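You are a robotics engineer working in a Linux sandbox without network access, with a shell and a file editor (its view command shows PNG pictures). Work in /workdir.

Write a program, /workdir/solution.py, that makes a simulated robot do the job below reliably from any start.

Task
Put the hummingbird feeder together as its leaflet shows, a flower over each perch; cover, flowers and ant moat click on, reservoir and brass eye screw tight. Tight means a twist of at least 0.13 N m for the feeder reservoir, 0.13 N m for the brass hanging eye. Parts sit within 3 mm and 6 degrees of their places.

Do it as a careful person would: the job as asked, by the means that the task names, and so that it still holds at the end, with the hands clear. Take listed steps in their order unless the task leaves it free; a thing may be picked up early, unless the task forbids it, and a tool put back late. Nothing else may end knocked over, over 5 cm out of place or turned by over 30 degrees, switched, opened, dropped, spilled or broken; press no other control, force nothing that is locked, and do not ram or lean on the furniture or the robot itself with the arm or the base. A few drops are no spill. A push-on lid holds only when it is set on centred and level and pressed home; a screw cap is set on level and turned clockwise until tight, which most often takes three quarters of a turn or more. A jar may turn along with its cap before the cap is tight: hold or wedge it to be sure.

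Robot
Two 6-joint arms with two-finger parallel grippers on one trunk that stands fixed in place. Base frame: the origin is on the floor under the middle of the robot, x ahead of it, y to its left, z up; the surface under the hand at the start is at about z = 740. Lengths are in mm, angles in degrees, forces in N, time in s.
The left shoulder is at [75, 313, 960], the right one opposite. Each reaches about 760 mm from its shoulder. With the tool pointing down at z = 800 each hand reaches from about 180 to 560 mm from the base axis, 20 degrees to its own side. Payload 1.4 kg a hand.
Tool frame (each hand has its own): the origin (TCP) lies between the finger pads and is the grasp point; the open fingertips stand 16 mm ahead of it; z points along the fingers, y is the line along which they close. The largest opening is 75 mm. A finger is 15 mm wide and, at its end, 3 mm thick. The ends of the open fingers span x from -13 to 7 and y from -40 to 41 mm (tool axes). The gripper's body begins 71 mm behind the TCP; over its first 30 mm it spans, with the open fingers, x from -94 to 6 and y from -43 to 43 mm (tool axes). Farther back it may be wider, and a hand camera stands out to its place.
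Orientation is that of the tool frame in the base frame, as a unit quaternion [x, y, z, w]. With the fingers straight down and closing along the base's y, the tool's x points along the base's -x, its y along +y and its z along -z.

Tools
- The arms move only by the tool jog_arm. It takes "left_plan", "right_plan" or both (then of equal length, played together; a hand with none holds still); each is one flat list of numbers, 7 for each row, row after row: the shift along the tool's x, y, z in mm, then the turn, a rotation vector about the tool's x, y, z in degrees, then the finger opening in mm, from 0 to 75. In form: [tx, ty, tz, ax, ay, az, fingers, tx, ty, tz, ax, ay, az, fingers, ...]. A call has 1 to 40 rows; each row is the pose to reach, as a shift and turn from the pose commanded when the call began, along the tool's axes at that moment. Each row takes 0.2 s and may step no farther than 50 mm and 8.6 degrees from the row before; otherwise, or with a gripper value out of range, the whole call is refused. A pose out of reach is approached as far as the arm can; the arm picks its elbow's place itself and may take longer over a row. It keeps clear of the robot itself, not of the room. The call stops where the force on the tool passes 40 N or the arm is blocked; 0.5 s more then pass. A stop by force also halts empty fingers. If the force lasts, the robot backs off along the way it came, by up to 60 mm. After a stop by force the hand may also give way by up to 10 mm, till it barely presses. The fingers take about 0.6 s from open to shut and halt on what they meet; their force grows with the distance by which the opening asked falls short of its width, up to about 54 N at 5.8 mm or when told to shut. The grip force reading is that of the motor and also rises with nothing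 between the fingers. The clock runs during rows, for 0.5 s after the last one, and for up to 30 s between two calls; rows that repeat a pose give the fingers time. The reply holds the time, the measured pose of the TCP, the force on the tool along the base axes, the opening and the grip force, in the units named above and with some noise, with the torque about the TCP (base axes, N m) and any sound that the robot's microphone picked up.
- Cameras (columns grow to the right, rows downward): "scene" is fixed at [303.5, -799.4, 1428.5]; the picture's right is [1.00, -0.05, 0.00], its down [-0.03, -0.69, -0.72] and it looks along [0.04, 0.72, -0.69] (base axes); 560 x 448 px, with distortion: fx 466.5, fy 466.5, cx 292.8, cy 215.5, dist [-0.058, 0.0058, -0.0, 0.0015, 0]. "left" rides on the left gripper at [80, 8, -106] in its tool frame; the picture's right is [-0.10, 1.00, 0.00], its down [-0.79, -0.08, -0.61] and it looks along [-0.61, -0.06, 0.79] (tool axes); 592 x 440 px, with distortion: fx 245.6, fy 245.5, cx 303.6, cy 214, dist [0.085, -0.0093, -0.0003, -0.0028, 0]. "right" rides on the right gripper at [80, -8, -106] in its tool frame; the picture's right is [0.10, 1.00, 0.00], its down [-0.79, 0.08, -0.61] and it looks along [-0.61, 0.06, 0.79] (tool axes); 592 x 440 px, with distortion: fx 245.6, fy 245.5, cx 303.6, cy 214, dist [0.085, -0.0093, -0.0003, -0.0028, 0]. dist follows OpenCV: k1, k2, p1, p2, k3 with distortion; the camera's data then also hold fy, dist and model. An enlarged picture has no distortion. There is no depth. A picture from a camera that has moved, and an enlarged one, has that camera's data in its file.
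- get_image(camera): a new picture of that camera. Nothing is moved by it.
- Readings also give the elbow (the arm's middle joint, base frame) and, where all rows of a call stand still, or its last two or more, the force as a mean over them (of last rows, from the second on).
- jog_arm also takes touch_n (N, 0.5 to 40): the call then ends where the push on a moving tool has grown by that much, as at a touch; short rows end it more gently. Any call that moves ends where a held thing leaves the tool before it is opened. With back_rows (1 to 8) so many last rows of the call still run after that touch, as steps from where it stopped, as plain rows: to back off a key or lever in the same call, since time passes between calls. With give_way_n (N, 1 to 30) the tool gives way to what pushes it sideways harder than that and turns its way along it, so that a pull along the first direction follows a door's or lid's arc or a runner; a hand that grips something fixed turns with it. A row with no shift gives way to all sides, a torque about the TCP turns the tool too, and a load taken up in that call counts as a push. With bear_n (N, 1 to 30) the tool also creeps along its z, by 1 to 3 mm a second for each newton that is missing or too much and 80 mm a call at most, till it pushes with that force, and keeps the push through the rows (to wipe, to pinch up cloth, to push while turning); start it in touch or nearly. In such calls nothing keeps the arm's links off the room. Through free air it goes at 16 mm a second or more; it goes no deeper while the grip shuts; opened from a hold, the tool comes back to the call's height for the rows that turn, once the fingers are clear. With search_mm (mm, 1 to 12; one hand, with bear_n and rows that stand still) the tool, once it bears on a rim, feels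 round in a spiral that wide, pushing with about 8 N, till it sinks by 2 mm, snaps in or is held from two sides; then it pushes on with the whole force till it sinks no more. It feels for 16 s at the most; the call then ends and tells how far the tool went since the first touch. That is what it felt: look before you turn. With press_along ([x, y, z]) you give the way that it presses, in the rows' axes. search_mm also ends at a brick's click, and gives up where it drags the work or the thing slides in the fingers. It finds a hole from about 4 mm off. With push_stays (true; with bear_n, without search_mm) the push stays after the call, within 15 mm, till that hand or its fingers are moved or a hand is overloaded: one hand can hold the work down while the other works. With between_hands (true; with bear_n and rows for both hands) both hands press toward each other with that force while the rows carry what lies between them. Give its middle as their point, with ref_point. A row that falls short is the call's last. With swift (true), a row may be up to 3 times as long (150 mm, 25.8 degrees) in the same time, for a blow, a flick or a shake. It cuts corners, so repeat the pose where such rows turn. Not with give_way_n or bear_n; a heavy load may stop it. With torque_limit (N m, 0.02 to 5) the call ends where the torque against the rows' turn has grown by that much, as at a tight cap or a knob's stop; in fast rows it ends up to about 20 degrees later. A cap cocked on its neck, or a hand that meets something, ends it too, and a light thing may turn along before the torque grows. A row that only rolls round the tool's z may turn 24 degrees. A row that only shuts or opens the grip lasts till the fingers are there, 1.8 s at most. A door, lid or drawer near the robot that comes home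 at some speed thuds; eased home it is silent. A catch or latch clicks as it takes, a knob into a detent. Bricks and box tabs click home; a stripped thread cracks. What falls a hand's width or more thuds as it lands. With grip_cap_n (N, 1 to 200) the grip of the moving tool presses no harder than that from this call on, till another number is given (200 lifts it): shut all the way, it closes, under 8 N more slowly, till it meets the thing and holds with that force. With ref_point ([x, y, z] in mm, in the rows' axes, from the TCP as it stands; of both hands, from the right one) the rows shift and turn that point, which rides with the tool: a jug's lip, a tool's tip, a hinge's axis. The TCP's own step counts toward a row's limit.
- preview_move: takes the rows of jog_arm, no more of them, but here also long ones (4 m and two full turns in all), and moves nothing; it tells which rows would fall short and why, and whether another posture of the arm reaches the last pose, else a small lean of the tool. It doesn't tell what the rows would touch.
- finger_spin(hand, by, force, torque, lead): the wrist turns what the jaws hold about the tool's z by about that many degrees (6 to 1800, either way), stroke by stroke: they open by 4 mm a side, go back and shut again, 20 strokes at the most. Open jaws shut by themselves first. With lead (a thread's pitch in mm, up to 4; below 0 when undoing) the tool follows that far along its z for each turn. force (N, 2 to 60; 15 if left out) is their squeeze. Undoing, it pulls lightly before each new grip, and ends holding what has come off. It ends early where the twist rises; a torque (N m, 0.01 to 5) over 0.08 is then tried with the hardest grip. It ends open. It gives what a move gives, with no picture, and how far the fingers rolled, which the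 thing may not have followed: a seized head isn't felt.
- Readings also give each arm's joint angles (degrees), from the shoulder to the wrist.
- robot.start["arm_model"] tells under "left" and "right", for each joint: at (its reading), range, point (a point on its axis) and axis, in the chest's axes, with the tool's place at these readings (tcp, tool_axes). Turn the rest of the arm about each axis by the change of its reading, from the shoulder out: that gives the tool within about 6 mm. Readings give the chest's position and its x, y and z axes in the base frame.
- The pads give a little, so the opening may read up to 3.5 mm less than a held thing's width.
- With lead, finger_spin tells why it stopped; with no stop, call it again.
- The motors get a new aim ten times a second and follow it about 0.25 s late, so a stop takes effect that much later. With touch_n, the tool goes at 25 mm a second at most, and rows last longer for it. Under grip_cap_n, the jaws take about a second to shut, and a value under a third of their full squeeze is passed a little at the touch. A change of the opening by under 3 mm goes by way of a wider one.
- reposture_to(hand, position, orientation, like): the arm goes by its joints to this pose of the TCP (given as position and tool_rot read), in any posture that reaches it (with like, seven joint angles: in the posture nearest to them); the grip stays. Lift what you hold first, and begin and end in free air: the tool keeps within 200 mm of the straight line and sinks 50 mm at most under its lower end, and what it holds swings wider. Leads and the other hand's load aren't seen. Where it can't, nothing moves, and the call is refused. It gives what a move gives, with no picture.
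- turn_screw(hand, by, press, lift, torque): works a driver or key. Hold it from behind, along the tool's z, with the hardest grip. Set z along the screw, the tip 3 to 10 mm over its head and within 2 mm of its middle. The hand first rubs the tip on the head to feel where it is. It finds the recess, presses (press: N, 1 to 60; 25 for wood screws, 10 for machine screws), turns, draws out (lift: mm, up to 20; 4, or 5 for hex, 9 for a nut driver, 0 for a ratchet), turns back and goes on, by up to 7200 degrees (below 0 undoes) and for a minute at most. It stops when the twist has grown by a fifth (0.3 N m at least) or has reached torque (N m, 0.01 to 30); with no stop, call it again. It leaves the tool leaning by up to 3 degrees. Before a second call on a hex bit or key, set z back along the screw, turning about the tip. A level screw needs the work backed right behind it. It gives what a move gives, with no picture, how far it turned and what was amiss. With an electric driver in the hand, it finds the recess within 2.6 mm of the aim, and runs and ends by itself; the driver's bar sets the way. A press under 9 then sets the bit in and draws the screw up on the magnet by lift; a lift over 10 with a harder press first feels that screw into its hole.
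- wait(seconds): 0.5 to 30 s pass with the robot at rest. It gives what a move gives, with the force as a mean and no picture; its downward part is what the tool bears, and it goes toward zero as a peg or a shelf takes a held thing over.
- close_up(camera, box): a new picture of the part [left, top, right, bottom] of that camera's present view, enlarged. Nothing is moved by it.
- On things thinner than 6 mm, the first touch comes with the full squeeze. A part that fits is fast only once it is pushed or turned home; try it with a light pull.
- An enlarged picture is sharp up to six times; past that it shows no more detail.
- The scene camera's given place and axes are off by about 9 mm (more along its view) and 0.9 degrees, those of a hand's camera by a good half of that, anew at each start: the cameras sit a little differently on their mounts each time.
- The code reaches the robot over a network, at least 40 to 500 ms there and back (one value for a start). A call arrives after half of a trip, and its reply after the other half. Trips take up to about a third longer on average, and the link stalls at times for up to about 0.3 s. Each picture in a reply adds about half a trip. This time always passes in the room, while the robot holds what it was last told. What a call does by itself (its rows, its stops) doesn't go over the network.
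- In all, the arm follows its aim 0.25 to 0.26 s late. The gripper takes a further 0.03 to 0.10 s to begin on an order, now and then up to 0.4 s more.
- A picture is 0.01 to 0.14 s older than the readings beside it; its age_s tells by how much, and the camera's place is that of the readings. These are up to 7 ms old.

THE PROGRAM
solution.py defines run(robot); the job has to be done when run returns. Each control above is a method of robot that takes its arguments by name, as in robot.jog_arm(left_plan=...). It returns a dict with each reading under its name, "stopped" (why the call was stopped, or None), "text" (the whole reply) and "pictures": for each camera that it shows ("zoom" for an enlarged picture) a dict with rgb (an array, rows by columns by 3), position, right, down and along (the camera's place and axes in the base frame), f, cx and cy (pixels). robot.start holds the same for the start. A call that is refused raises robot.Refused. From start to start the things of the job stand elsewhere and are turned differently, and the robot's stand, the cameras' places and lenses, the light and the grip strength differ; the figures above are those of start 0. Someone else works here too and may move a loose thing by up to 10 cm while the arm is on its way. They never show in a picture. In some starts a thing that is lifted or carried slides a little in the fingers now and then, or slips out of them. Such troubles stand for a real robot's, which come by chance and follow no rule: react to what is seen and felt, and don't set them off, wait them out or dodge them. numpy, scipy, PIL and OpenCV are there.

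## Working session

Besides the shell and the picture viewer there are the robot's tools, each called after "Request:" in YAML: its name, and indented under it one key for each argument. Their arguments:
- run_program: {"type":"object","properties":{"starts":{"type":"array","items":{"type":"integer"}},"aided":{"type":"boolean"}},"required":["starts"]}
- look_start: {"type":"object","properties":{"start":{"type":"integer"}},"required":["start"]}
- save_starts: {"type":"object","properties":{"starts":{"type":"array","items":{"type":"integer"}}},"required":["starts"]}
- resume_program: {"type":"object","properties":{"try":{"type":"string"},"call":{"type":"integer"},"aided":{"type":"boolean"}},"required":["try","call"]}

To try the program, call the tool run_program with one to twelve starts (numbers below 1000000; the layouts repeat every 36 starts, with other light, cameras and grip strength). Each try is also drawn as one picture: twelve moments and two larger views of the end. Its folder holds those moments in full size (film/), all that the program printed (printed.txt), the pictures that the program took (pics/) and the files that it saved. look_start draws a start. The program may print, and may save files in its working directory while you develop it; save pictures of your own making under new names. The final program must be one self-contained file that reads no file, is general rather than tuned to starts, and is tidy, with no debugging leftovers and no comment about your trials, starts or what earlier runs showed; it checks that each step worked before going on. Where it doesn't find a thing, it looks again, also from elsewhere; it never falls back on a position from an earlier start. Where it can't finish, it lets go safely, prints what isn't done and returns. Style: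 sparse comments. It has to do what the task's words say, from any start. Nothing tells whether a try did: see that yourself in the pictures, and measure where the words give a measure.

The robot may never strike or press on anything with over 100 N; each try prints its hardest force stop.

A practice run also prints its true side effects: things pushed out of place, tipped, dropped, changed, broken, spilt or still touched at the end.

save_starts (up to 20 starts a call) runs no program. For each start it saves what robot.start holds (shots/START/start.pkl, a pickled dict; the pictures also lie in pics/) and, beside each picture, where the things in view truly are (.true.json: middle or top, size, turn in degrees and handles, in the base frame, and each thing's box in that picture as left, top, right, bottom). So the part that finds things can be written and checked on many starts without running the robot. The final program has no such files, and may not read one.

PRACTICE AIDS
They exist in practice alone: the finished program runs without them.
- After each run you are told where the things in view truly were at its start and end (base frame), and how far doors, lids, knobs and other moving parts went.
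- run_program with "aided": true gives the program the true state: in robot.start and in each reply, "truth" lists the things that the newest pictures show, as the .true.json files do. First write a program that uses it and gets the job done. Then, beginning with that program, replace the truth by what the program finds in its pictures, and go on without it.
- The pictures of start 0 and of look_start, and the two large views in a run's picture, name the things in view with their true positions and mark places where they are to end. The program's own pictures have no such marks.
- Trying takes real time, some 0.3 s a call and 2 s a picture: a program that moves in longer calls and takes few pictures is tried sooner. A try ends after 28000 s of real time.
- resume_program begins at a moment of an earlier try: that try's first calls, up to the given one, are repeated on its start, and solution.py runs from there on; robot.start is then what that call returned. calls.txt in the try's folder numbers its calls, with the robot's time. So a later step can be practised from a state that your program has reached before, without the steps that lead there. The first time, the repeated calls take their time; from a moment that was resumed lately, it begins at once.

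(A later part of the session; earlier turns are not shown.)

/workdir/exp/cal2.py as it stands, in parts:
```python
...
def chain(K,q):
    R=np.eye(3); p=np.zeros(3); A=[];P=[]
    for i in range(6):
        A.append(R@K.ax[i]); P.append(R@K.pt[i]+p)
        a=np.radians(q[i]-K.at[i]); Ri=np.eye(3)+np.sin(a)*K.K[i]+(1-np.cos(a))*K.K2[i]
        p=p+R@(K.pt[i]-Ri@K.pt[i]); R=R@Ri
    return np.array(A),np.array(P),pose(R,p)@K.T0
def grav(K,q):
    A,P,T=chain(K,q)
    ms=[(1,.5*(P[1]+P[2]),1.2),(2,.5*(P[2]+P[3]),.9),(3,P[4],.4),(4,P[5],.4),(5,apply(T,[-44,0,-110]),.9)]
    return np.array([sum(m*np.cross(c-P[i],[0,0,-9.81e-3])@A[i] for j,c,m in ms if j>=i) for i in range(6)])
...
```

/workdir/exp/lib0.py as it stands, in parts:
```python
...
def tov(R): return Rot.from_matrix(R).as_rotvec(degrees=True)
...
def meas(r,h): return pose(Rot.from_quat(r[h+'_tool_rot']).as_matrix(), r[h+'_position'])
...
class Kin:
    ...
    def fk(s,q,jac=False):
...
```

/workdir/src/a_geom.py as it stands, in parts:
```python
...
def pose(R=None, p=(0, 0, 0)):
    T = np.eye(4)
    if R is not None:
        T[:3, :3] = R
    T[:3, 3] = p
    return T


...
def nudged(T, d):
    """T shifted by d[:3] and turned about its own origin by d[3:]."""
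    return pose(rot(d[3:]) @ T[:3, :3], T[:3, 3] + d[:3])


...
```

```bash
cd /workdir; cat > exp/cal3.py <<'EOF'
exec(open('/workdir/exp/cal2.py').read().split("if __name__")[0])
def solve(d,basis,sig,verbose=False):
    K=Kin(d['start'],d['h']); obs=[o for o in d['obs'] if o['score']>.75]
    M0=inv(d['fing'])@d['mount']; prev=None
    for o in d['obs']:
        o['g']=grav(K,o['q']); o['dq']=o['q']-prev if prev is not None else np.zeros(6); prev=o['q']; o['dir']=np.clip(o['dq']/.3,-1,1)
        o['W']=np.linalg.inv(np.linalg.inv(o['info']+1e-6*np.eye(6))+np.diag([.15,.15,.15,.04,.04,.04])**2)
        o['B']=basis(o,K)
    sig=np.r_[sig,[1,1,1.5,.4,.4,.4],[3,3,3,.3,.3,.3]]; n=len(sig)-12; p=np.zeros(n+12); c0=np.array([0,0,960.])
    for it in range(12):
        H=np.diag(1/sig**2); g=-p/sig**2; E=[]; chi=[]
        for o in obs:
            q=o['q']+o['B']@p[:n]; A,P,T=chain(K,q)
            W=nudged(pose(p=c0),p[n+6:])@pose(p=-c0); Mn=nudged(M0,p[n:n+6]); C=W@T@Mn
            X=o['cam']@inv(C)@o['T0']; e=gap(o['T'],X); b=o['T0'][:3,3]; R=T[:3,:3]
            tw=lambda ax,pt: np.vstack([np.radians(np.cross(ax,b-pt)).T,ax.T])
            Jm=np.hstack([tw(A,P)@o['B'],np.vstack([R,np.zeros((3,3))]),tw(R.T,C[:3,3]),np.eye(6)[:,:3],tw(np.eye(3),c0)])
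            c=e@o['W']@e; w=1/(1+c/(20 if it>3 else 2000)); H+=w*Jm.T@o['W']@Jm; g+=w*Jm.T@o['W']@e; E.append(e); chi.append(c)
        p+=np.linalg.solve(H,g)
    for o,e,c in zip(obs,E,chi): o['e']=e; o['chi']=c
    return p,np.sqrt(np.diag(np.linalg.inv(H))),np.array(E),np.array(chi)
I6=np.eye(6)
BS={'o':(lambda o,K:I6,[3]*6),'g':(lambda o,K:np.diag(o['g']),[1]*6),'b':(lambda o,K:np.diag(o['dir']),[.5]*6),'s':(lambda o,K:np.diag(np.tanh(o['g']/.05)),[.5]*6),
    'k':(lambda o,K:np.diag(o['q']-K.at)/100,[3]*6),'c':(lambda o,K:np.hstack([np.diag(np.sin(np.radians(o['q']))),np.diag(np.cos(np.radians(o['q'])))]),[1]*12),
    'e':(lambda o,K:np.diag(o['qc']-o['q']),[.5]*6)}
def run(d,use): return solve(d,lambda o,K:np.hstack([BS[u][0](o,K) for u in use]),np.concatenate([BS[u][1] for u in use]))
if __name__=='__main__':
  for use in sys.argv[1:]:
    print(use)
    for d in D:
        p,sd,E,chi=run(d,use)
        print(' ',d['s'],d['h'][0],len(E),'chi %.1f'%np.median(chi),(chi>60).sum(),'mad',np.median(abs(E),0)*1.48, *([p[:-12]] if use==sys.argv[-1] else []), *([p[-12:]] if use==sys.argv[-1] else []))
EOF
timeout 560 python3 exp/cal3.py o ob obg obs obgs obgsk obgsc obgse obgs
```

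```text
o
  2 l 30 chi 7.7 1 mad [1.06 0.91 1.42 0.36 0.37 0.3 ]
  2 r 29 chi 16.7 2 mad [1.02 1.33 0.72 0.49 0.32 0.23]
  10 l 28 chi 16.2 2 mad [1.17 1.27 1.06 0.42 0.4  0.29]
  10 r 30 chi 23.3 2 mad [1.59 0.77 1.21 0.53 0.49 0.3 ]
  16 l 30 chi 16.5 2 mad [1.14 0.92 0.96 0.36 0.33 0.3 ]
  16 r 20 chi 6.1 0 mad [0.83 0.95 0.92 0.45 0.38 0.34]
  18 l 30 chi 13.3 1 mad [0.93 1.11 0.79 0.4  0.33 0.21]
  18 r 24 chi 10.8 2 mad [2.02 1.84 2.07 0.68 0.51 0.42]
ob
  2 l 30 chi 4.7 0 mad [0.83 1.09 1.46 0.59 0.31 0.25]
  2 r 29 chi 6.7 1 mad [0.82 0.69 0.6  0.51 0.45 0.15]
  10 l 28 chi 6.0 0 mad [0.95 1.22 1.12 0.51 0.36 0.2 ]
  10 r 30 chi 9.0 0 mad [1.   0.54 1.03 0.57 0.47 0.24]
  16 l 30 chi 4.6 0 mad [0.58 0.58 0.7  0.29 0.29 0.18]
  16 r 20 chi 2.9 0 mad [0.42 0.85 1.08 0.51 0.23 0.3 ]
  18 l 30 chi 5.8 0 mad [0.56 0.29 0.6  0.22 0.25 0.17]
  18 r 24 chi 5.8 0 mad [0.52 1.03 1.61 0.52 0.4  0.31]
obg
  2 l 30 chi 3.9 0 mad [0.79 1.12 1.77 0.58 0.3  0.23]
  2 r 29 chi 6.5 0 mad [0.79 0.81 0.72 0.47 0.43 0.18]
  10 l 28 chi 5.2 0 mad [0.85 1.52 1.29 0.55 0.28 0.2 ]
  10 r 30 chi 4.6 0 mad [0.5  0.54 0.78 0.54 0.57 0.19]
  16 l 30 chi 3.5 0 mad [0.61 0.38 0.6  0.32 0.36 0.15]
  16 r 20 chi 3.2 0 mad [0.57 0.91 1.05 0.48 0.21 0.3 ]
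  18 l 30 chi 3.3 0 mad [0.6  0.37 0.48 0.24 0.29 0.14]
  18 r 24 chi 4.4 0 mad [0.75 1.2  1.46 0.47 0.55 0.32]
obs
  2 l 30 chi 4.7 0 mad [0.83 1.09 1.47 0.59 0.31 0.26]
  2 r 29 chi 6.9 0 mad [0.73 0.67 0.62 0.46 0.46 0.15]
  10 l 28 chi 6.1 0 mad [0.91 1.59 1.13 0.59 0.31 0.21]
  10 r 30 chi 6.2 0 mad [0.64 0.65 0.65 0.55 0.47 0.24]
  16 l 30 chi 4.4 0 mad [0.32 0.47 0.61 0.3  0.3  0.13]
  16 r 20 chi 1.9 0 mad [0.31 0.84 0.92 0.46 0.2  0.26]
  18 l 30 chi 3.9 1 mad [0.48 0.4  0.57 0.18 0.23 0.14]
  18 r 24 chi 6.0 0 mad [0.43 0.97 1.6  0.54 0.46 0.31]
obgs
  2 l 30 chi 3.9 0 mad [0.78 1.11 1.77 0.58 0.3  0.23] [ 0.92 -0.34  1.29 -5.7  -1.27  0.23 -0.16 -0.04 -0.01  0.03 -0.16 -0.07  0.    0.05 -0.22  0.45  0.41 -0.    0.   -0.01  0.04 -0.16 -0.01 -0.  ] [  1.97   0.22  -1.27   0.29  -0.09  -0.12 -17.1    4.86   0.58   0.54  -0.22   0.94]
  2 r 29 chi 6.4 0 mad [0.77 0.74 0.75 0.44 0.46 0.16] [-1.2   0.33 -0.26  1.22 -0.96 -2.39 -0.14 -0.09 -0.05 -0.1  -0.15 -0.1   0.   -0.03  0.12  0.2   0.21  0.01  0.    0.01 -0.01  0.63  0.08  0.03] [ 1.27  0.42 -0.28  0.11  0.02 -0.2   4.83  2.81 -2.51 -0.37 -0.39  0.27]
  10 l 28 chi 4.9 0 mad [0.81 1.65 1.21 0.62 0.27 0.21] [-0.4  -0.14  0.42 -1.15 -1.11  1.24 -0.15 -0.06 -0.01 -0.03 -0.17 -0.06  0.    0.02 -0.    0.48 -0.72  0.    0.   -0.    0.01  0.08  0.12  0.  ] [ 1.45  0.41  0.6   0.16 -0.1  -0.07 -2.72  2.17 -0.16  0.5  -0.49  0.17]
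  10 r 30 chi 5.4 0 mad [0.47 0.5  0.71 0.55 0.55 0.18] [-0.53  0.43  0.    2.51  0.54 -0.32 -0.17 -0.11 -0.02 -0.04 -0.15 -0.12  0.    0.    0.08  0.47  0.17 -0.    0.    0.01  0.    0.06 -0.02 -0.01] [ 1.7   0.02 -1.4  -0.05 -0.05 -0.08 11.4  -1.29 -2.36  0.03 -0.72  0.58]
  16 l 30 chi 2.5 0 mad [0.53 0.47 0.59 0.32 0.34 0.14] [-0.14 -1.78  1.09 -0.7  -1.1  -3.29 -0.16 -0.07  0.01 -0.06 -0.11 -0.01  0.    0.09 -0.07  0.55  0.82  0.    0.   -0.05  0.03  0.1   0.05  0.  ] [ 0.55  0.61  0.99  0.27  0.2  -0.11  0.25 -0.36 -2.97  0.47 -0.22 -0.02]
  16 r 20 chi 2.1 0 mad [0.42 0.87 1.08 0.42 0.22 0.28] [ 0.18 -0.9   1.16 -1.64 -0.7   4.5  -0.15 -0.03 -0.02 -0.05 -0.09 -0.    0.    0.06 -0.15  0.65  0.62 -0.    0.   -0.03  0.03  0.12  0.14 -0.01] [ 0.52 -0.71 -0.81 -0.32  0.33  0.34 -3.43 -5.68 -2.08 -0.41 -0.45 -0.24]
  18 l 30 chi 3.2 0 mad [0.54 0.4  0.48 0.24 0.31 0.14] [ 0.51 -0.68  0.12 -1.22  0.79  0.68 -0.16 -0.07  0.01 -0.06 -0.13 -0.05  0.    0.06 -0.03  0.6   0.66  0.    0.   -0.02  0.    0.02  0.02  0.01] [ 1.26 -0.18  0.05  0.02  0.09  0.02 -4.07  0.3   0.12  0.14 -0.12  0.21]
  18 r 24 chi 4.2 0 mad [0.57 1.12 1.41 0.52 0.65 0.32] [ 0.55 -0.71  1.69 -2.59  0.73  1.1  -0.16 -0.09 -0.04 -0.   -0.1  -0.09  0.    0.04 -0.15  0.63 -0.24  0.    0.   -0.02  0.05  0.26  0.1   0.  ] [ 1.64 -0.17 -1.15 -0.06  0.07  0.06 -3.13 -3.39 -1.22 -0.47 -0.36 -0.19]
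obgsk
  2 l 30 chi 4.7 0 mad [0.7  0.84 0.91 0.48 0.28 0.27]
  2 r 29 chi 6.3 0 mad [0.65 0.59 0.34 0.4  0.39 0.13]
  10 l 28 chi 3.6 0 mad [0.79 1.19 1.   0.43 0.29 0.23]
  10 r 30 chi 5.0 0 mad [0.31 0.68 0.55 0.47 0.54 0.24]
  16 l 30 chi 2.6 0 mad [0.54 0.34 0.73 0.38 0.34 0.19]
  16 r 20 chi 1.7 0 mad [0.25 0.95 0.77 0.36 0.33 0.2 ]
  18 l 30 chi 2.7 0 mad [0.47 0.31 0.42 0.23 0.29 0.13]
  18 r 24 chi 4.1 0 mad [0.37 1.02 1.02 0.37 0.56 0.31]
obgsc
  2 l 30 chi 4.1 0 mad [0.52 0.76 0.94 0.52 0.33 0.17]
  2 r 29 chi 4.7 0 mad [0.55 0.55 0.42 0.36 0.38 0.15]
  10 l 28 chi 3.9 0 mad [0.7  0.96 1.04 0.46 0.29 0.22]
  10 r 30 chi 4.4 0 mad [0.4  0.69 0.58 0.44 0.52 0.23]
  16 l 30 chi 2.6 0 mad [0.5  0.34 0.58 0.4  0.34 0.19]
  16 r 20 chi 1.4 0 mad [0.25 0.9  0.93 0.36 0.3  0.22]
  18 l 30 chi 2.4 0 mad [0.44 0.32 0.44 0.23 0.24 0.2 ]
  18 r 24 chi 4.4 0 mad [0.39 1.06 1.09 0.38 0.6  0.33]
obgse
  2 l 30 chi 2.8 0 mad [0.67 0.59 1.12 0.56 0.31 0.24]
  2 r 29 chi 5.8 0 mad [0.74 0.56 0.66 0.35 0.38 0.15]
  10 l 28 chi 3.3 0 mad [0.66 0.92 1.09 0.58 0.28 0.25]
  10 r 30 chi 3.9 0 mad [0.36 0.52 0.75 0.52 0.56 0.23]
  16 l 30 chi 2.2 0 mad [0.49 0.35 0.56 0.33 0.33 0.15]
  16 r 20 chi 2.4 0 mad [0.48 0.76 0.73 0.41 0.2  0.18]
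  18 l 30 chi 2.9 0 mad [0.51 0.33 0.39 0.27 0.35 0.16]
  18 r 24 chi 3.6 0 mad [0.35 1.18 0.85 0.39 0.65 0.31]
obgs
  2 l 30 chi 3.9 0 mad [0.78 1.11 1.77 0.58 0.3  0.23] [ 0.92 -0.34  1.29 -5.7  -1.27  0.23 -0.16 -0.04 -0.01  0.03 -0.16 -0.07  0.    0.05 -0.22  0.45  0.41 -0.    0.   -0.01  0.04 -0.16 -0.01 -0.  ] [  1.97   0.22  -1.27   0.29  -0.09  -0.12 -17.1    4.86   0.58   0.54  -0.22   0.94]
  2 r 29 chi 6.4 0 mad [0.77 0.74 0.75 0.44 0.46 0.16] [-1.2   0.33 -0.26  1.22 -0.96 -2.39 -0.14 -0.09 -0.05 -0.1  -0.15 -0.1   0.   -0.03  0.12  0.2   0.21  0.01  0.    0.01 -0.01  0.63  0.08  0.03] [ 1.27  0.42 -0.28  0.11  0.02 -0.2   4.83  2.81 -2.51 -0.37 -0.39  0.27]
  10 l 28 chi 4.9 0 mad [0.81 1.65 1.21 0.62 0.27 0.21] [-0.4  -0.14  0.42 -1.15 -1.11  1.24 -0.15 -0.06 -0.01 -0.03 -0.17 -0.06  0.    0.02 -0.    0.48 -0.72  0.    0.   -0.    0.01  0.08  0.12  0.  ] [ 1.45  0.41  0.6   0.16 -0.1  -0.07 -2.72  2.17 -0.16  0.5  -0.49  0.17]
  10 r 30 chi 5.4 0 mad [0.47 0.5  0.71 0.55 0.55 0.18] [-0.53  0.43  0.    2.51  0.54 -0.32 -0.17 -0.11 -0.02 -0.04 -0.15 -0.12  0.    0.    0.08  0.47  0.17 -0.    0.    0.01  0.    0.06 -0.02 -0.01] [ 1.7   0.02 -1.4  -0.05 -0.05 -0.08 11.4  -1.29 -2.36  0.03 -0.72  0.58]
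  16 l 30 chi 2.5 0 mad [0.53 0.47 0.59 0.32 0.34 0.14] [-0.14 -1.78  1.09 -0.7  -1.1  -3.29 -0.16 -0.07  0.01 -0.06 -0.11 -0.01  0.    0.09 -0.07  0.55  0.82  0.    0.   -0.05  0.03  0.1   0.05  0.  ] [ 0.55  0.61  0.99  0.27  0.2  -0.11  0.25 -0.36 -2.97  0.47 -0.22 -0.02]
  16 r 20 chi 2.1 0 mad [0.42 0.87 1.08 0.42 0.22 0.28] [ 0.18 -0.9   1.16 -1.64 -0.7   4.5  -0.15 -0.03 -0.02 -0.05 -0.09 -0.    0.    0.06 -0.15  0.65  0.62 -0.    0.   -0.03  0.03  0.12  0.14 -0.01] [ 0.52 -0.71 -0.81 -0.32  0.33  0.34 -3.43 -5.68 -2.08 -0.41 -0.45 -0.24]
  18 l 30 chi 3.2 0 mad [0.54 0.4  0.48 0.24 0.31 0.14] [ 0.51 -0.68  0.12 -1.22  0.79  0.68 -0.16 -0.07  0.01 -0.06 -0.13 -0.05  0.    0.06 -0.03  0.6   0.66  0.    0.   -0.02  0.    0.02  0.02  0.01] [ 1.26 -0.18  0.05  0.02  0.09  0.02 -4.07  0.3   0.12  0.14 -0.12  0.21]
  18 r 24 chi 4.2 0 mad [0.57 1.12 1.41 0.52 0.65 0.32] [ 0.55 -0.71  1.69 -2.59  0.73  1.1  -0.16 -0.09 -0.04 -0.   -0.1  -0.09  0.    0.04 -0.15  0.63 -0.24  0.    0.   -0.02  0.05  0.26  0.1   0.  ] [ 1.64 -0.17 -1.15 -0.06  0.07  0.06 -3.13 -3.39 -1.22 -0.47 -0.36 -0.19]
```

```bash
cd /workdir; cat > exp/an5.py <<'EOF'
import sys; sys.path.insert(0,'/workdir/exp')
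from lib0 import *
for s in (2,10,16,18):
    L=pickle.load(open(f'runs/007_start{s}/log.pkl','rb')); K=Kin(L[0][2],'right'); prev=None;pc=None
    print(s)
    for n,k,r in L:
        if r.get('name') in('step','dither') and (s in (2,16) or r['name']=='dither'):
            q=np.array(r['right_joint angles'])[J]; M=meas(r,'right'); T=K.fk(r['qc'])
            print(r['name'],len(k['right_plan'])//7,'e',r['qc']-q,'dq',q-prev,'cart',M[:3,3]-T[:3,3],tov(M[:3,:3]@T[:3,:3].T),r['stopped'] or '')
        if 'right_joint angles' in r: prev=np.array(r['right_joint angles'])[J]
print(r['text'])
EOF
python3 exp/an5.py
```

```text
2
step 1 e [ 2.15  7.17 -9.49  4.11  0.9   1.7 ] dq [0.5 0.5 0.  0.  0.4 0. ] cart [ -3.44 -20.9   13.74] [ 1.85 -0.88 -0.47] 
step 1 e [ 2.02  6.97 -9.65  4.29  0.71  1.82] dq [0.2 0.4 0.  0.  0.3 0. ] cart [ -3.67 -21.3   11.51] [ 1.49 -0.67 -0.31] 
step 1 e [ 2.08  7.16 -9.82  4.47  0.81  1.94] dq [0. 0. 0. 0. 0. 0.] cart [ -3.21 -21.21  11.89] [ 1.71 -0.77 -0.26] 
step 1 e [ 2.08  7.16 -9.92  4.47  0.81  1.94] dq [0.  0.  0.1 0.  0.  0. ] cart [ -3.31 -21.21  11.79] [ 1.71 -0.77 -0.26] 
step 1 e [  2.15   7.26 -10.08   4.55   0.82   1.96] dq [0.  0.1 0.  0.1 0.1 0.1] cart [ -3.45 -21.51  11.96] [ 1.78 -0.79 -0.18] 
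step 1 e [  2.12   7.25 -10.25   4.73   0.92   2.08] dq [0.1 0.2 0.  0.  0.  0. ] cart [ -3.38 -21.11  11.33] [ 1.82 -0.69 -0.02] 
step 1 e [  2.19   7.45 -10.41   4.91   1.03   2.2 ] dq [0. 0. 0. 0. 0. 0.] cart [ -3.02 -21.11  11.9 ] [ 2.04 -0.78  0.02] 
step 1 e [  1.99   7.45 -10.41   4.91   1.03   2.2 ] dq [0.2 0.  0.  0.  0.  0. ] cart [ -3.92 -20.31  11.7 ] [ 2.04 -0.78  0.13] 
step 1 e [  1.89   7.63 -10.91   5.45   0.74   2.36] dq [0.3 0.4 0.  0.  0.6 0.2] cart [ -3.51 -20.51  11.29] [ 1.89 -1.18  0.43] 
step 1 e [  1.89   7.43 -10.91   5.35   0.74   2.36] dq [0.  0.2 0.  0.1 0.  0. ] cart [ -4.01 -21.01  10.19] [ 1.82 -0.96  0.43] 
step 1 e [  1.89   7.43 -10.91   5.35   0.74   2.36] dq [0. 0. 0. 0. 0. 0.] cart [ -4.01 -20.91  10.19] [ 1.82 -0.96  0.43] 
step 1 e [ 1.25  3.37 -8.79  2.51 -1.1   0.5 ] dq [-0.8 -0.1  1.4 -1.  -0.4 -0.7] cart [-13.32 -26.12  -9.51] [-2.59  1.75 -0.66] 
step 1 e [ 1.38  3.58 -9.22  3.23 -0.7   0.98] dq [-0.2 -0.4  0.6 -0.9 -0.5 -0.6] cart [-12.77 -25.49 -10.6 ] [-2.12  1.58 -0.24] 
step 1 e [ 1.41  3.38 -9.06  3.15 -0.71  0.96] dq [-0.1  0.   0.  -0.1 -0.1 -0.1] cart [-12.22 -25.76 -11.3 ] [-2.04  1.54 -0.44] 
step 1 e [ 1.41  3.38 -9.16  3.15 -0.71  0.96] dq [0.  0.  0.1 0.  0.  0. ] cart [-12.12 -25.76 -11.2 ] [-2.04  1.54 -0.44] 
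step 1 e [ 1.35  3.29 -8.99  3.07 -0.81  0.94] dq [ 0.  -0.1  0.  -0.1  0.  -0.1] cart [-12.27 -25.62 -11.5 ] [-2.25  1.64 -0.49] 
step 1 e [ 1.28  3.09 -8.83  2.89 -0.92  0.82] dq [0. 0. 0. 0. 0. 0.] cart [-12.91 -25.58 -12.  ] [-2.46  1.75 -0.4 ] 
step 1 e [ 1.41  3.5  -8.96  3.31 -0.72  0.9 ] dq [-0.2 -0.6  0.3 -0.6 -0.3 -0.2] cart [-10.86 -25.34 -10.11] [-1.88  1.27 -0.61] 
step 1 e [ 1.51  3.6  -9.06  3.31 -0.72  1.  ] dq [-0.1 -0.1  0.1  0.   0.  -0.1] cart [-10.66 -25.84 -10.11] [-1.88  1.27 -0.61] 
step 1 e [ 1.51  3.01 -8.57  2.77 -0.74  1.04] dq [-0.2  0.   0.   0.  -0.3 -0.4] cart [-11.59 -25.91 -11.92] [-2.33  1.76 -0.41] 
step 1 e [ 1.51  3.31 -8.57  2.77 -0.64  1.24] dq [ 0.  -0.3  0.   0.  -0.1 -0.2] cart [-11.09 -25.91 -10.22] [-2.01  1.5  -0.27] 
step 1 e [ 1.51  3.31 -8.57  2.77 -0.64  1.24] dq [0. 0. 0. 0. 0. 0.] cart [-11.09 -26.01 -10.12] [-2.01  1.5  -0.27] 
dither 9 e [ 1.77  5.85 -9.76  4.18  0.38  2.24] dq [-0.7  0.2 -0.3 -0.1  1.2  0.9] cart [ -8.   -22.74   3.34] [0.44 0.07 0.4 ] 
dither 17 e [  1.74   5.59 -10.41   4.98  -0.26   1.64] dq [ 2.1  0.4 -1.5  0.6 -0.6 -0.2] cart [ -5.81 -24.09  -1.84] [-0.18 -0.23 -0.06] 
dither 9 e [  1.59   5.84 -10.23   4.61  -0.16   2.  ] dq [-0.9  0.4  0.8  0.4  0.2  1.1] cart [ -7.77 -22.64   1.15] [-0.01 -0.13  0.5 ] 
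dither 17 e [ 1.63  5.25 -9.88  4.27 -0.52  1.49] dq [-0.5  0.4  0.9 -0.1 -0.8  0. ] cart [ -7.85 -24.63  -1.71] [-0.64  0.08 -0.09] 
dither 9 e [  1.61   4.88 -10.73   4.81   0.39   1.55] dq [ 1.2 -1.5 -1.   0.6  1.9  0. ] cart [-10.49 -23.49  -7.92] [-0.35  0.99 -0.05] 
dither 17 e [  1.81   5.6  -10.06   4.43  -0.33   1.62] dq [-1.7  0.1  0.3  0.1 -0.5 -0.6] cart [ -7.02 -24.26  -0.31] [-0.26 -0.09 -0.16] 
10
dither 9 e [ 0.    0.11 -0.57  0.34  0.35  0.36] dq [ 0.7  0.1 -0.8  1.6  0.7  0.4] cart [-1.34 -0.52 -1.51] [0.16 0.36 0.24] 
dither 17 e [ 0.03 -0.1  -0.56  0.06 -0.47 -0.1 ] dq [ 0.9  0.2  0.1 -0.7 -0.3  0.2] cart [-1.08 -2.59 -2.24] [-0.61  0.19 -0.09] 
dither 9 e [ 0.07 -0.18 -0.19  0.31 -0.33 -0.35] dq [ 0.2  0.2 -1.   2.2 -0.1 -0.6] cart [ 0.46 -0.83 -2.31] [-0.23 -0.12 -0.45] 
dither 17 e [-0.08 -0.6  -0.44  0.16 -0.56  0.28] dq [ 0.2 -0.2 -1.1 -0.8 -0.8  0.7] cart [-1.14 -2.69 -5.51] [-1.04  0.26  0.29] 
dither 9 e [-0.06  0.01 -0.34  0.16  0.59 -0.19] dq [ 0.   1.1  0.8 -0.1  1.1  0.1] cart [-2.41  1.07 -1.33] [ 0.35  0.57 -0.18] 
dither 17 e [-0.15 -0.62 -0.4  -0.04 -0.28 -0.27] dq [-1.1 -0.2 -1.  -1.6 -0.1 -0.5] cart [-3.02 -1.9  -5.56] [-0.9   0.66 -0.15] 
16
step 1 e [  5.65  34.47 -65.7   31.07   0.8    5.3 ] dq [ 0.4 -0.1  4.6 -1.6  0.6  0. ] cart [-10.69 -78.14   4.57] [ 0.56  0.71 -0.33] 
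step 1 e [  5.61  34.67 -65.86  31.25   0.8    5.42] dq [0.1 0.  0.  0.  0.1 0. ] cart [-10.   -77.94   5.33] [ 0.68  0.63 -0.29] 
step 1 e [  5.68  34.96 -66.13  31.73   0.91   5.54] dq [ 0.  -0.1  0.1 -0.3  0.   0. ] cart [ -9.01 -77.23   5.78] [ 0.98  0.36 -0.23] 
step 1 e [  5.68  34.96 -66.13  31.73   0.91   5.54] dq [0. 0. 0. 0. 0. 0.] cart [ -9.11 -77.23   5.88] [ 0.98  0.36 -0.12] 
step 1 e [  5.75  35.16 -66.99  32.21   0.71   5.56] dq [ 0.   0.   0.7 -0.3  0.3  0.1] cart [ -9.72 -78.92   3.93] [ 0.78  0.54 -0.19] 
step 1 e [  5.62  35.35 -67.16  32.39   0.52   5.68] dq [0.2 0.  0.  0.  0.3 0. ] cart [ -9.22 -77.9    4.87] [0.86 0.21 0.08] 
step 1 e [  5.58  35.45 -67.22  32.57   0.62   5.8 ] dq [ 0.1  0.1 -0.1  0.   0.   0. ] cart [ -8.53 -77.78   5.72] [1.09 0.16 0.13] 
step 1 e [  5.58  35.45 -67.22  32.57   0.52   5.8 ] dq [0.  0.  0.  0.  0.1 0. ] cart [ -8.63 -77.78   5.62] [0.98 0.13 0.13] 
step 1 e [  5.49  36.13 -67.82  33.11   0.54   5.66] dq [ 0.3 -0.1  0.1  0.   0.3  0.5] cart [ -7.65 -75.91   8.03] [ 1.41 -0.33  0.17] 
step 1 e [  5.49  36.03 -67.82  33.11   0.44   5.66] dq [0.  0.1 0.  0.  0.1 0. ] cart [ -7.95 -76.01   7.93] [ 1.27 -0.25  0.17] 
step 1 e [  5.49  36.03 -67.82  33.11   0.44   5.66] dq [0. 0. 0. 0. 0. 0.] cart [ -8.05 -75.91   7.83] [ 1.27 -0.25  0.17] 
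step 1 e [  4.65  31.97 -64.3   29.47  -1.     4.2 ] dq [-0.6 -0.1  0.  -0.2 -0.8 -1.1] cart [-20.37 -83.54 -10.28] [-2.89  1.19 -0.44] 
step 1 e [  4.58  31.68 -63.93  29.29  -1.01   4.38] dq [ 0.   0.1 -0.2  0.  -0.1 -0.3] cart [-19.76 -83.1  -10.68] [-2.87  1.21 -0.24] 
step 1 e [  4.71  31.58 -63.77  29.11  -0.71   4.56] dq [-0.2 -0.1  0.   0.  -0.4 -0.3] cart [-20.04 -83.46 -11.27] [-2.69  1.51 -0.18] 
step 1 e [  4.71  31.58 -63.77  29.11  -0.71   4.66] dq [ 0.   0.   0.   0.   0.  -0.1] cart [-19.94 -83.36 -11.17] [-2.69  1.51 -0.18] 
step 1 e [  4.64  31.39 -63.5   28.93  -0.82   4.54] dq [ 0.   0.  -0.1  0.   0.   0. ] cart [-20.43 -83.52 -11.67] [-2.81  1.61 -0.12] 
step 1 e [  4.78  31.19 -63.34  28.95  -0.62   4.42] dq [-0.2  0.   0.  -0.2 -0.3  0. ] cart [-20.01 -83.57 -12.47] [-2.75  1.52 -0.4 ] 
step 1 e [  4.71  31.   -63.08  28.77  -0.73   4.3 ] dq [ 0.   0.  -0.1  0.   0.   0. ] cart [-20.69 -83.62 -13.28] [-2.9   1.73 -0.45] 
step 1 e [  4.71  31.   -63.08  28.77  -0.73   4.3 ] dq [0. 0. 0. 0. 0. 0.] cart [-20.49 -83.62 -13.18] [-2.87  1.62 -0.45] 
step 1 e [  4.81  30.51 -62.28  28.33  -0.64   4.44] dq [-0.3 -0.1 -0.3 -0.1 -0.4 -0.5] cart [-20.44 -83.65 -14.5 ] [-3.04  1.72 -0.25] 
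step 1 e [  4.81  30.51 -62.18  28.33  -0.44   4.64] dq [ 0.   0.  -0.1  0.  -0.2 -0.2] cart [-20.04 -83.25 -14.1 ] [-2.82  1.79 -0.14] 
step 1 e [  4.91  30.51 -62.18  28.33  -0.44   4.64] dq [-0.1  0.   0.   0.   0.   0. ] cart [-19.74 -83.45 -13.8 ] [-2.82  1.79 -0.14] 
dither 9 e [  5.12  32.16 -63.75  30.66   0.33   5.56] dq [-0.1 -0.1  0.1  0.1  0.8  1.2] cart [-14.44 -77.13  -7.7 ] [-0.34  0.83  0.42] 
dither 17 e [  5.21  34.38 -64.42  30.62  -0.3    4.93] dq [ 1.7  0.1  0.6 -0.3  0.2 -0.8] cart [-10.17 -78.66   7.6 ] [ 0.27 -0.44 -0.26] 
dither 9 e [  5.18  33.46 -65.85  31.79  -0.27   5.32] dq [-1.6  0.  -0.4  0.1 -0.3  0.8] cart [-12.47 -78.6   -5.45] [-0.68  0.31  0.13] 
dither 17 e [  5.09  33.3  -64.28  30.48  -0.12   5.04] dq [ 2.1  0.   0.1 -0.2 -0.1 -0.3] cart [-11.19 -79.55   0.13] [-0.46  0.15 -0.14] 
dither 9 e [  5.35  32.44 -64.46  30.91  -0.16   5.57] dq [-1.9 -0.1  0.   0.  -0.4  1.1] cart [-12.06 -80.51  -8.02] [-0.88  0.51  0.24] 
dither 17 e [  5.14  33.64 -64.91  31.34  -0.14   4.93] dq [ 1.8  0.   0.4  0.2  0.5 -1.8] cart [-10.5  -77.93  -0.67] [-0.05 -0.14 -0.17] 
18
dither 9 e [  8.62  42.03 -78.48  37.09  -0.03   8.48] dq [1.1 0.1 1.  0.1 1.3 0. ] cart [ -19.87 -118.      5.43] [ 0.71 -0.38 -0.14] 
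dither 17 e [  8.68  41.99 -78.41  36.5   -0.23   8.79] dq [-1.8  0.9  0.  -1.8 -0.1  0.6] cart [ -23.3  -121.23    6.99] [ 0.04 -0.16  0.12] 
dither 9 e [  8.45  41.72 -80.98  38.42  -0.3    8.29] dq [ 1.6 -0.2  0.3  0.1 -0.6 -0.4] cart [ -22.41 -120.45   -5.74] [-0.75  0.34 -0.22] 
dither 17 e [  8.53  40.71 -77.    36.85  -0.27   8.4 ] dq [-1.5  0.2 -1.   0.3  0.1 -0.4] cart [ -20.63 -117.17    1.52] [ 0.27 -0.65 -0.18] 
dither 9 e [  8.1   41.61 -79.73  38.21   0.04   8.47] dq [ 3.  -0.2  1.   0.   1.2  2.5] cart [ -20.87 -116.9    -2.01] [0.17 0.09 0.31] 
dither 17 e [  8.61  41.74 -80.66  37.05   0.21   8.31] dq [-2.1 -0.9 -0.3 -0.6 -1.  -1.2] cart [ -25.84 -123.57   -5.35] [-1.32  1.32 -0.17] 
time: 317.9
left_position: [302.5, 418.4, 977.7]
left_tool_rot: [-0.003, 1.0, -0.002, 0.002]
left_wrist_force: [-0.3, -0.8, 0.3]
left_ft_torque: [-0.01, 0.0, 0.02]
left_width: 75.0
left_grip_force: 0.0
left_joint angles: [-22.7, 8.2, 0.0, 96.3, 75.5, 89.7, -22.3]
left_elbow: [115.1, 322.2, 1220.4]
right_position: [349.3, -51.3, 839.4]
right_tool_rot: [-0.295, 0.955, 0.007, 0.005]
right_wrist_force: [-0.2, -1.0, -0.3]
right_ft_torque: [-0.06, -0.04, 0.01]
right_width: 75.1
right_grip_force: 0.0
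right_joint angles: [39.8, 38.5, 0.0, 85.2, 55.4, 89.5, 5.6]
right_elbow: [201.1, -178.9, 1165.7]
right joints allow a turn about the tool's z of: [110.0, -130.0]
chest position: [-0.1, -0.0, 959.9]
chest axes: [[1.0, 0.0, 0.0], [0.0, 1.0, 0.0], [0.0, 0.0, 1.0]]
```

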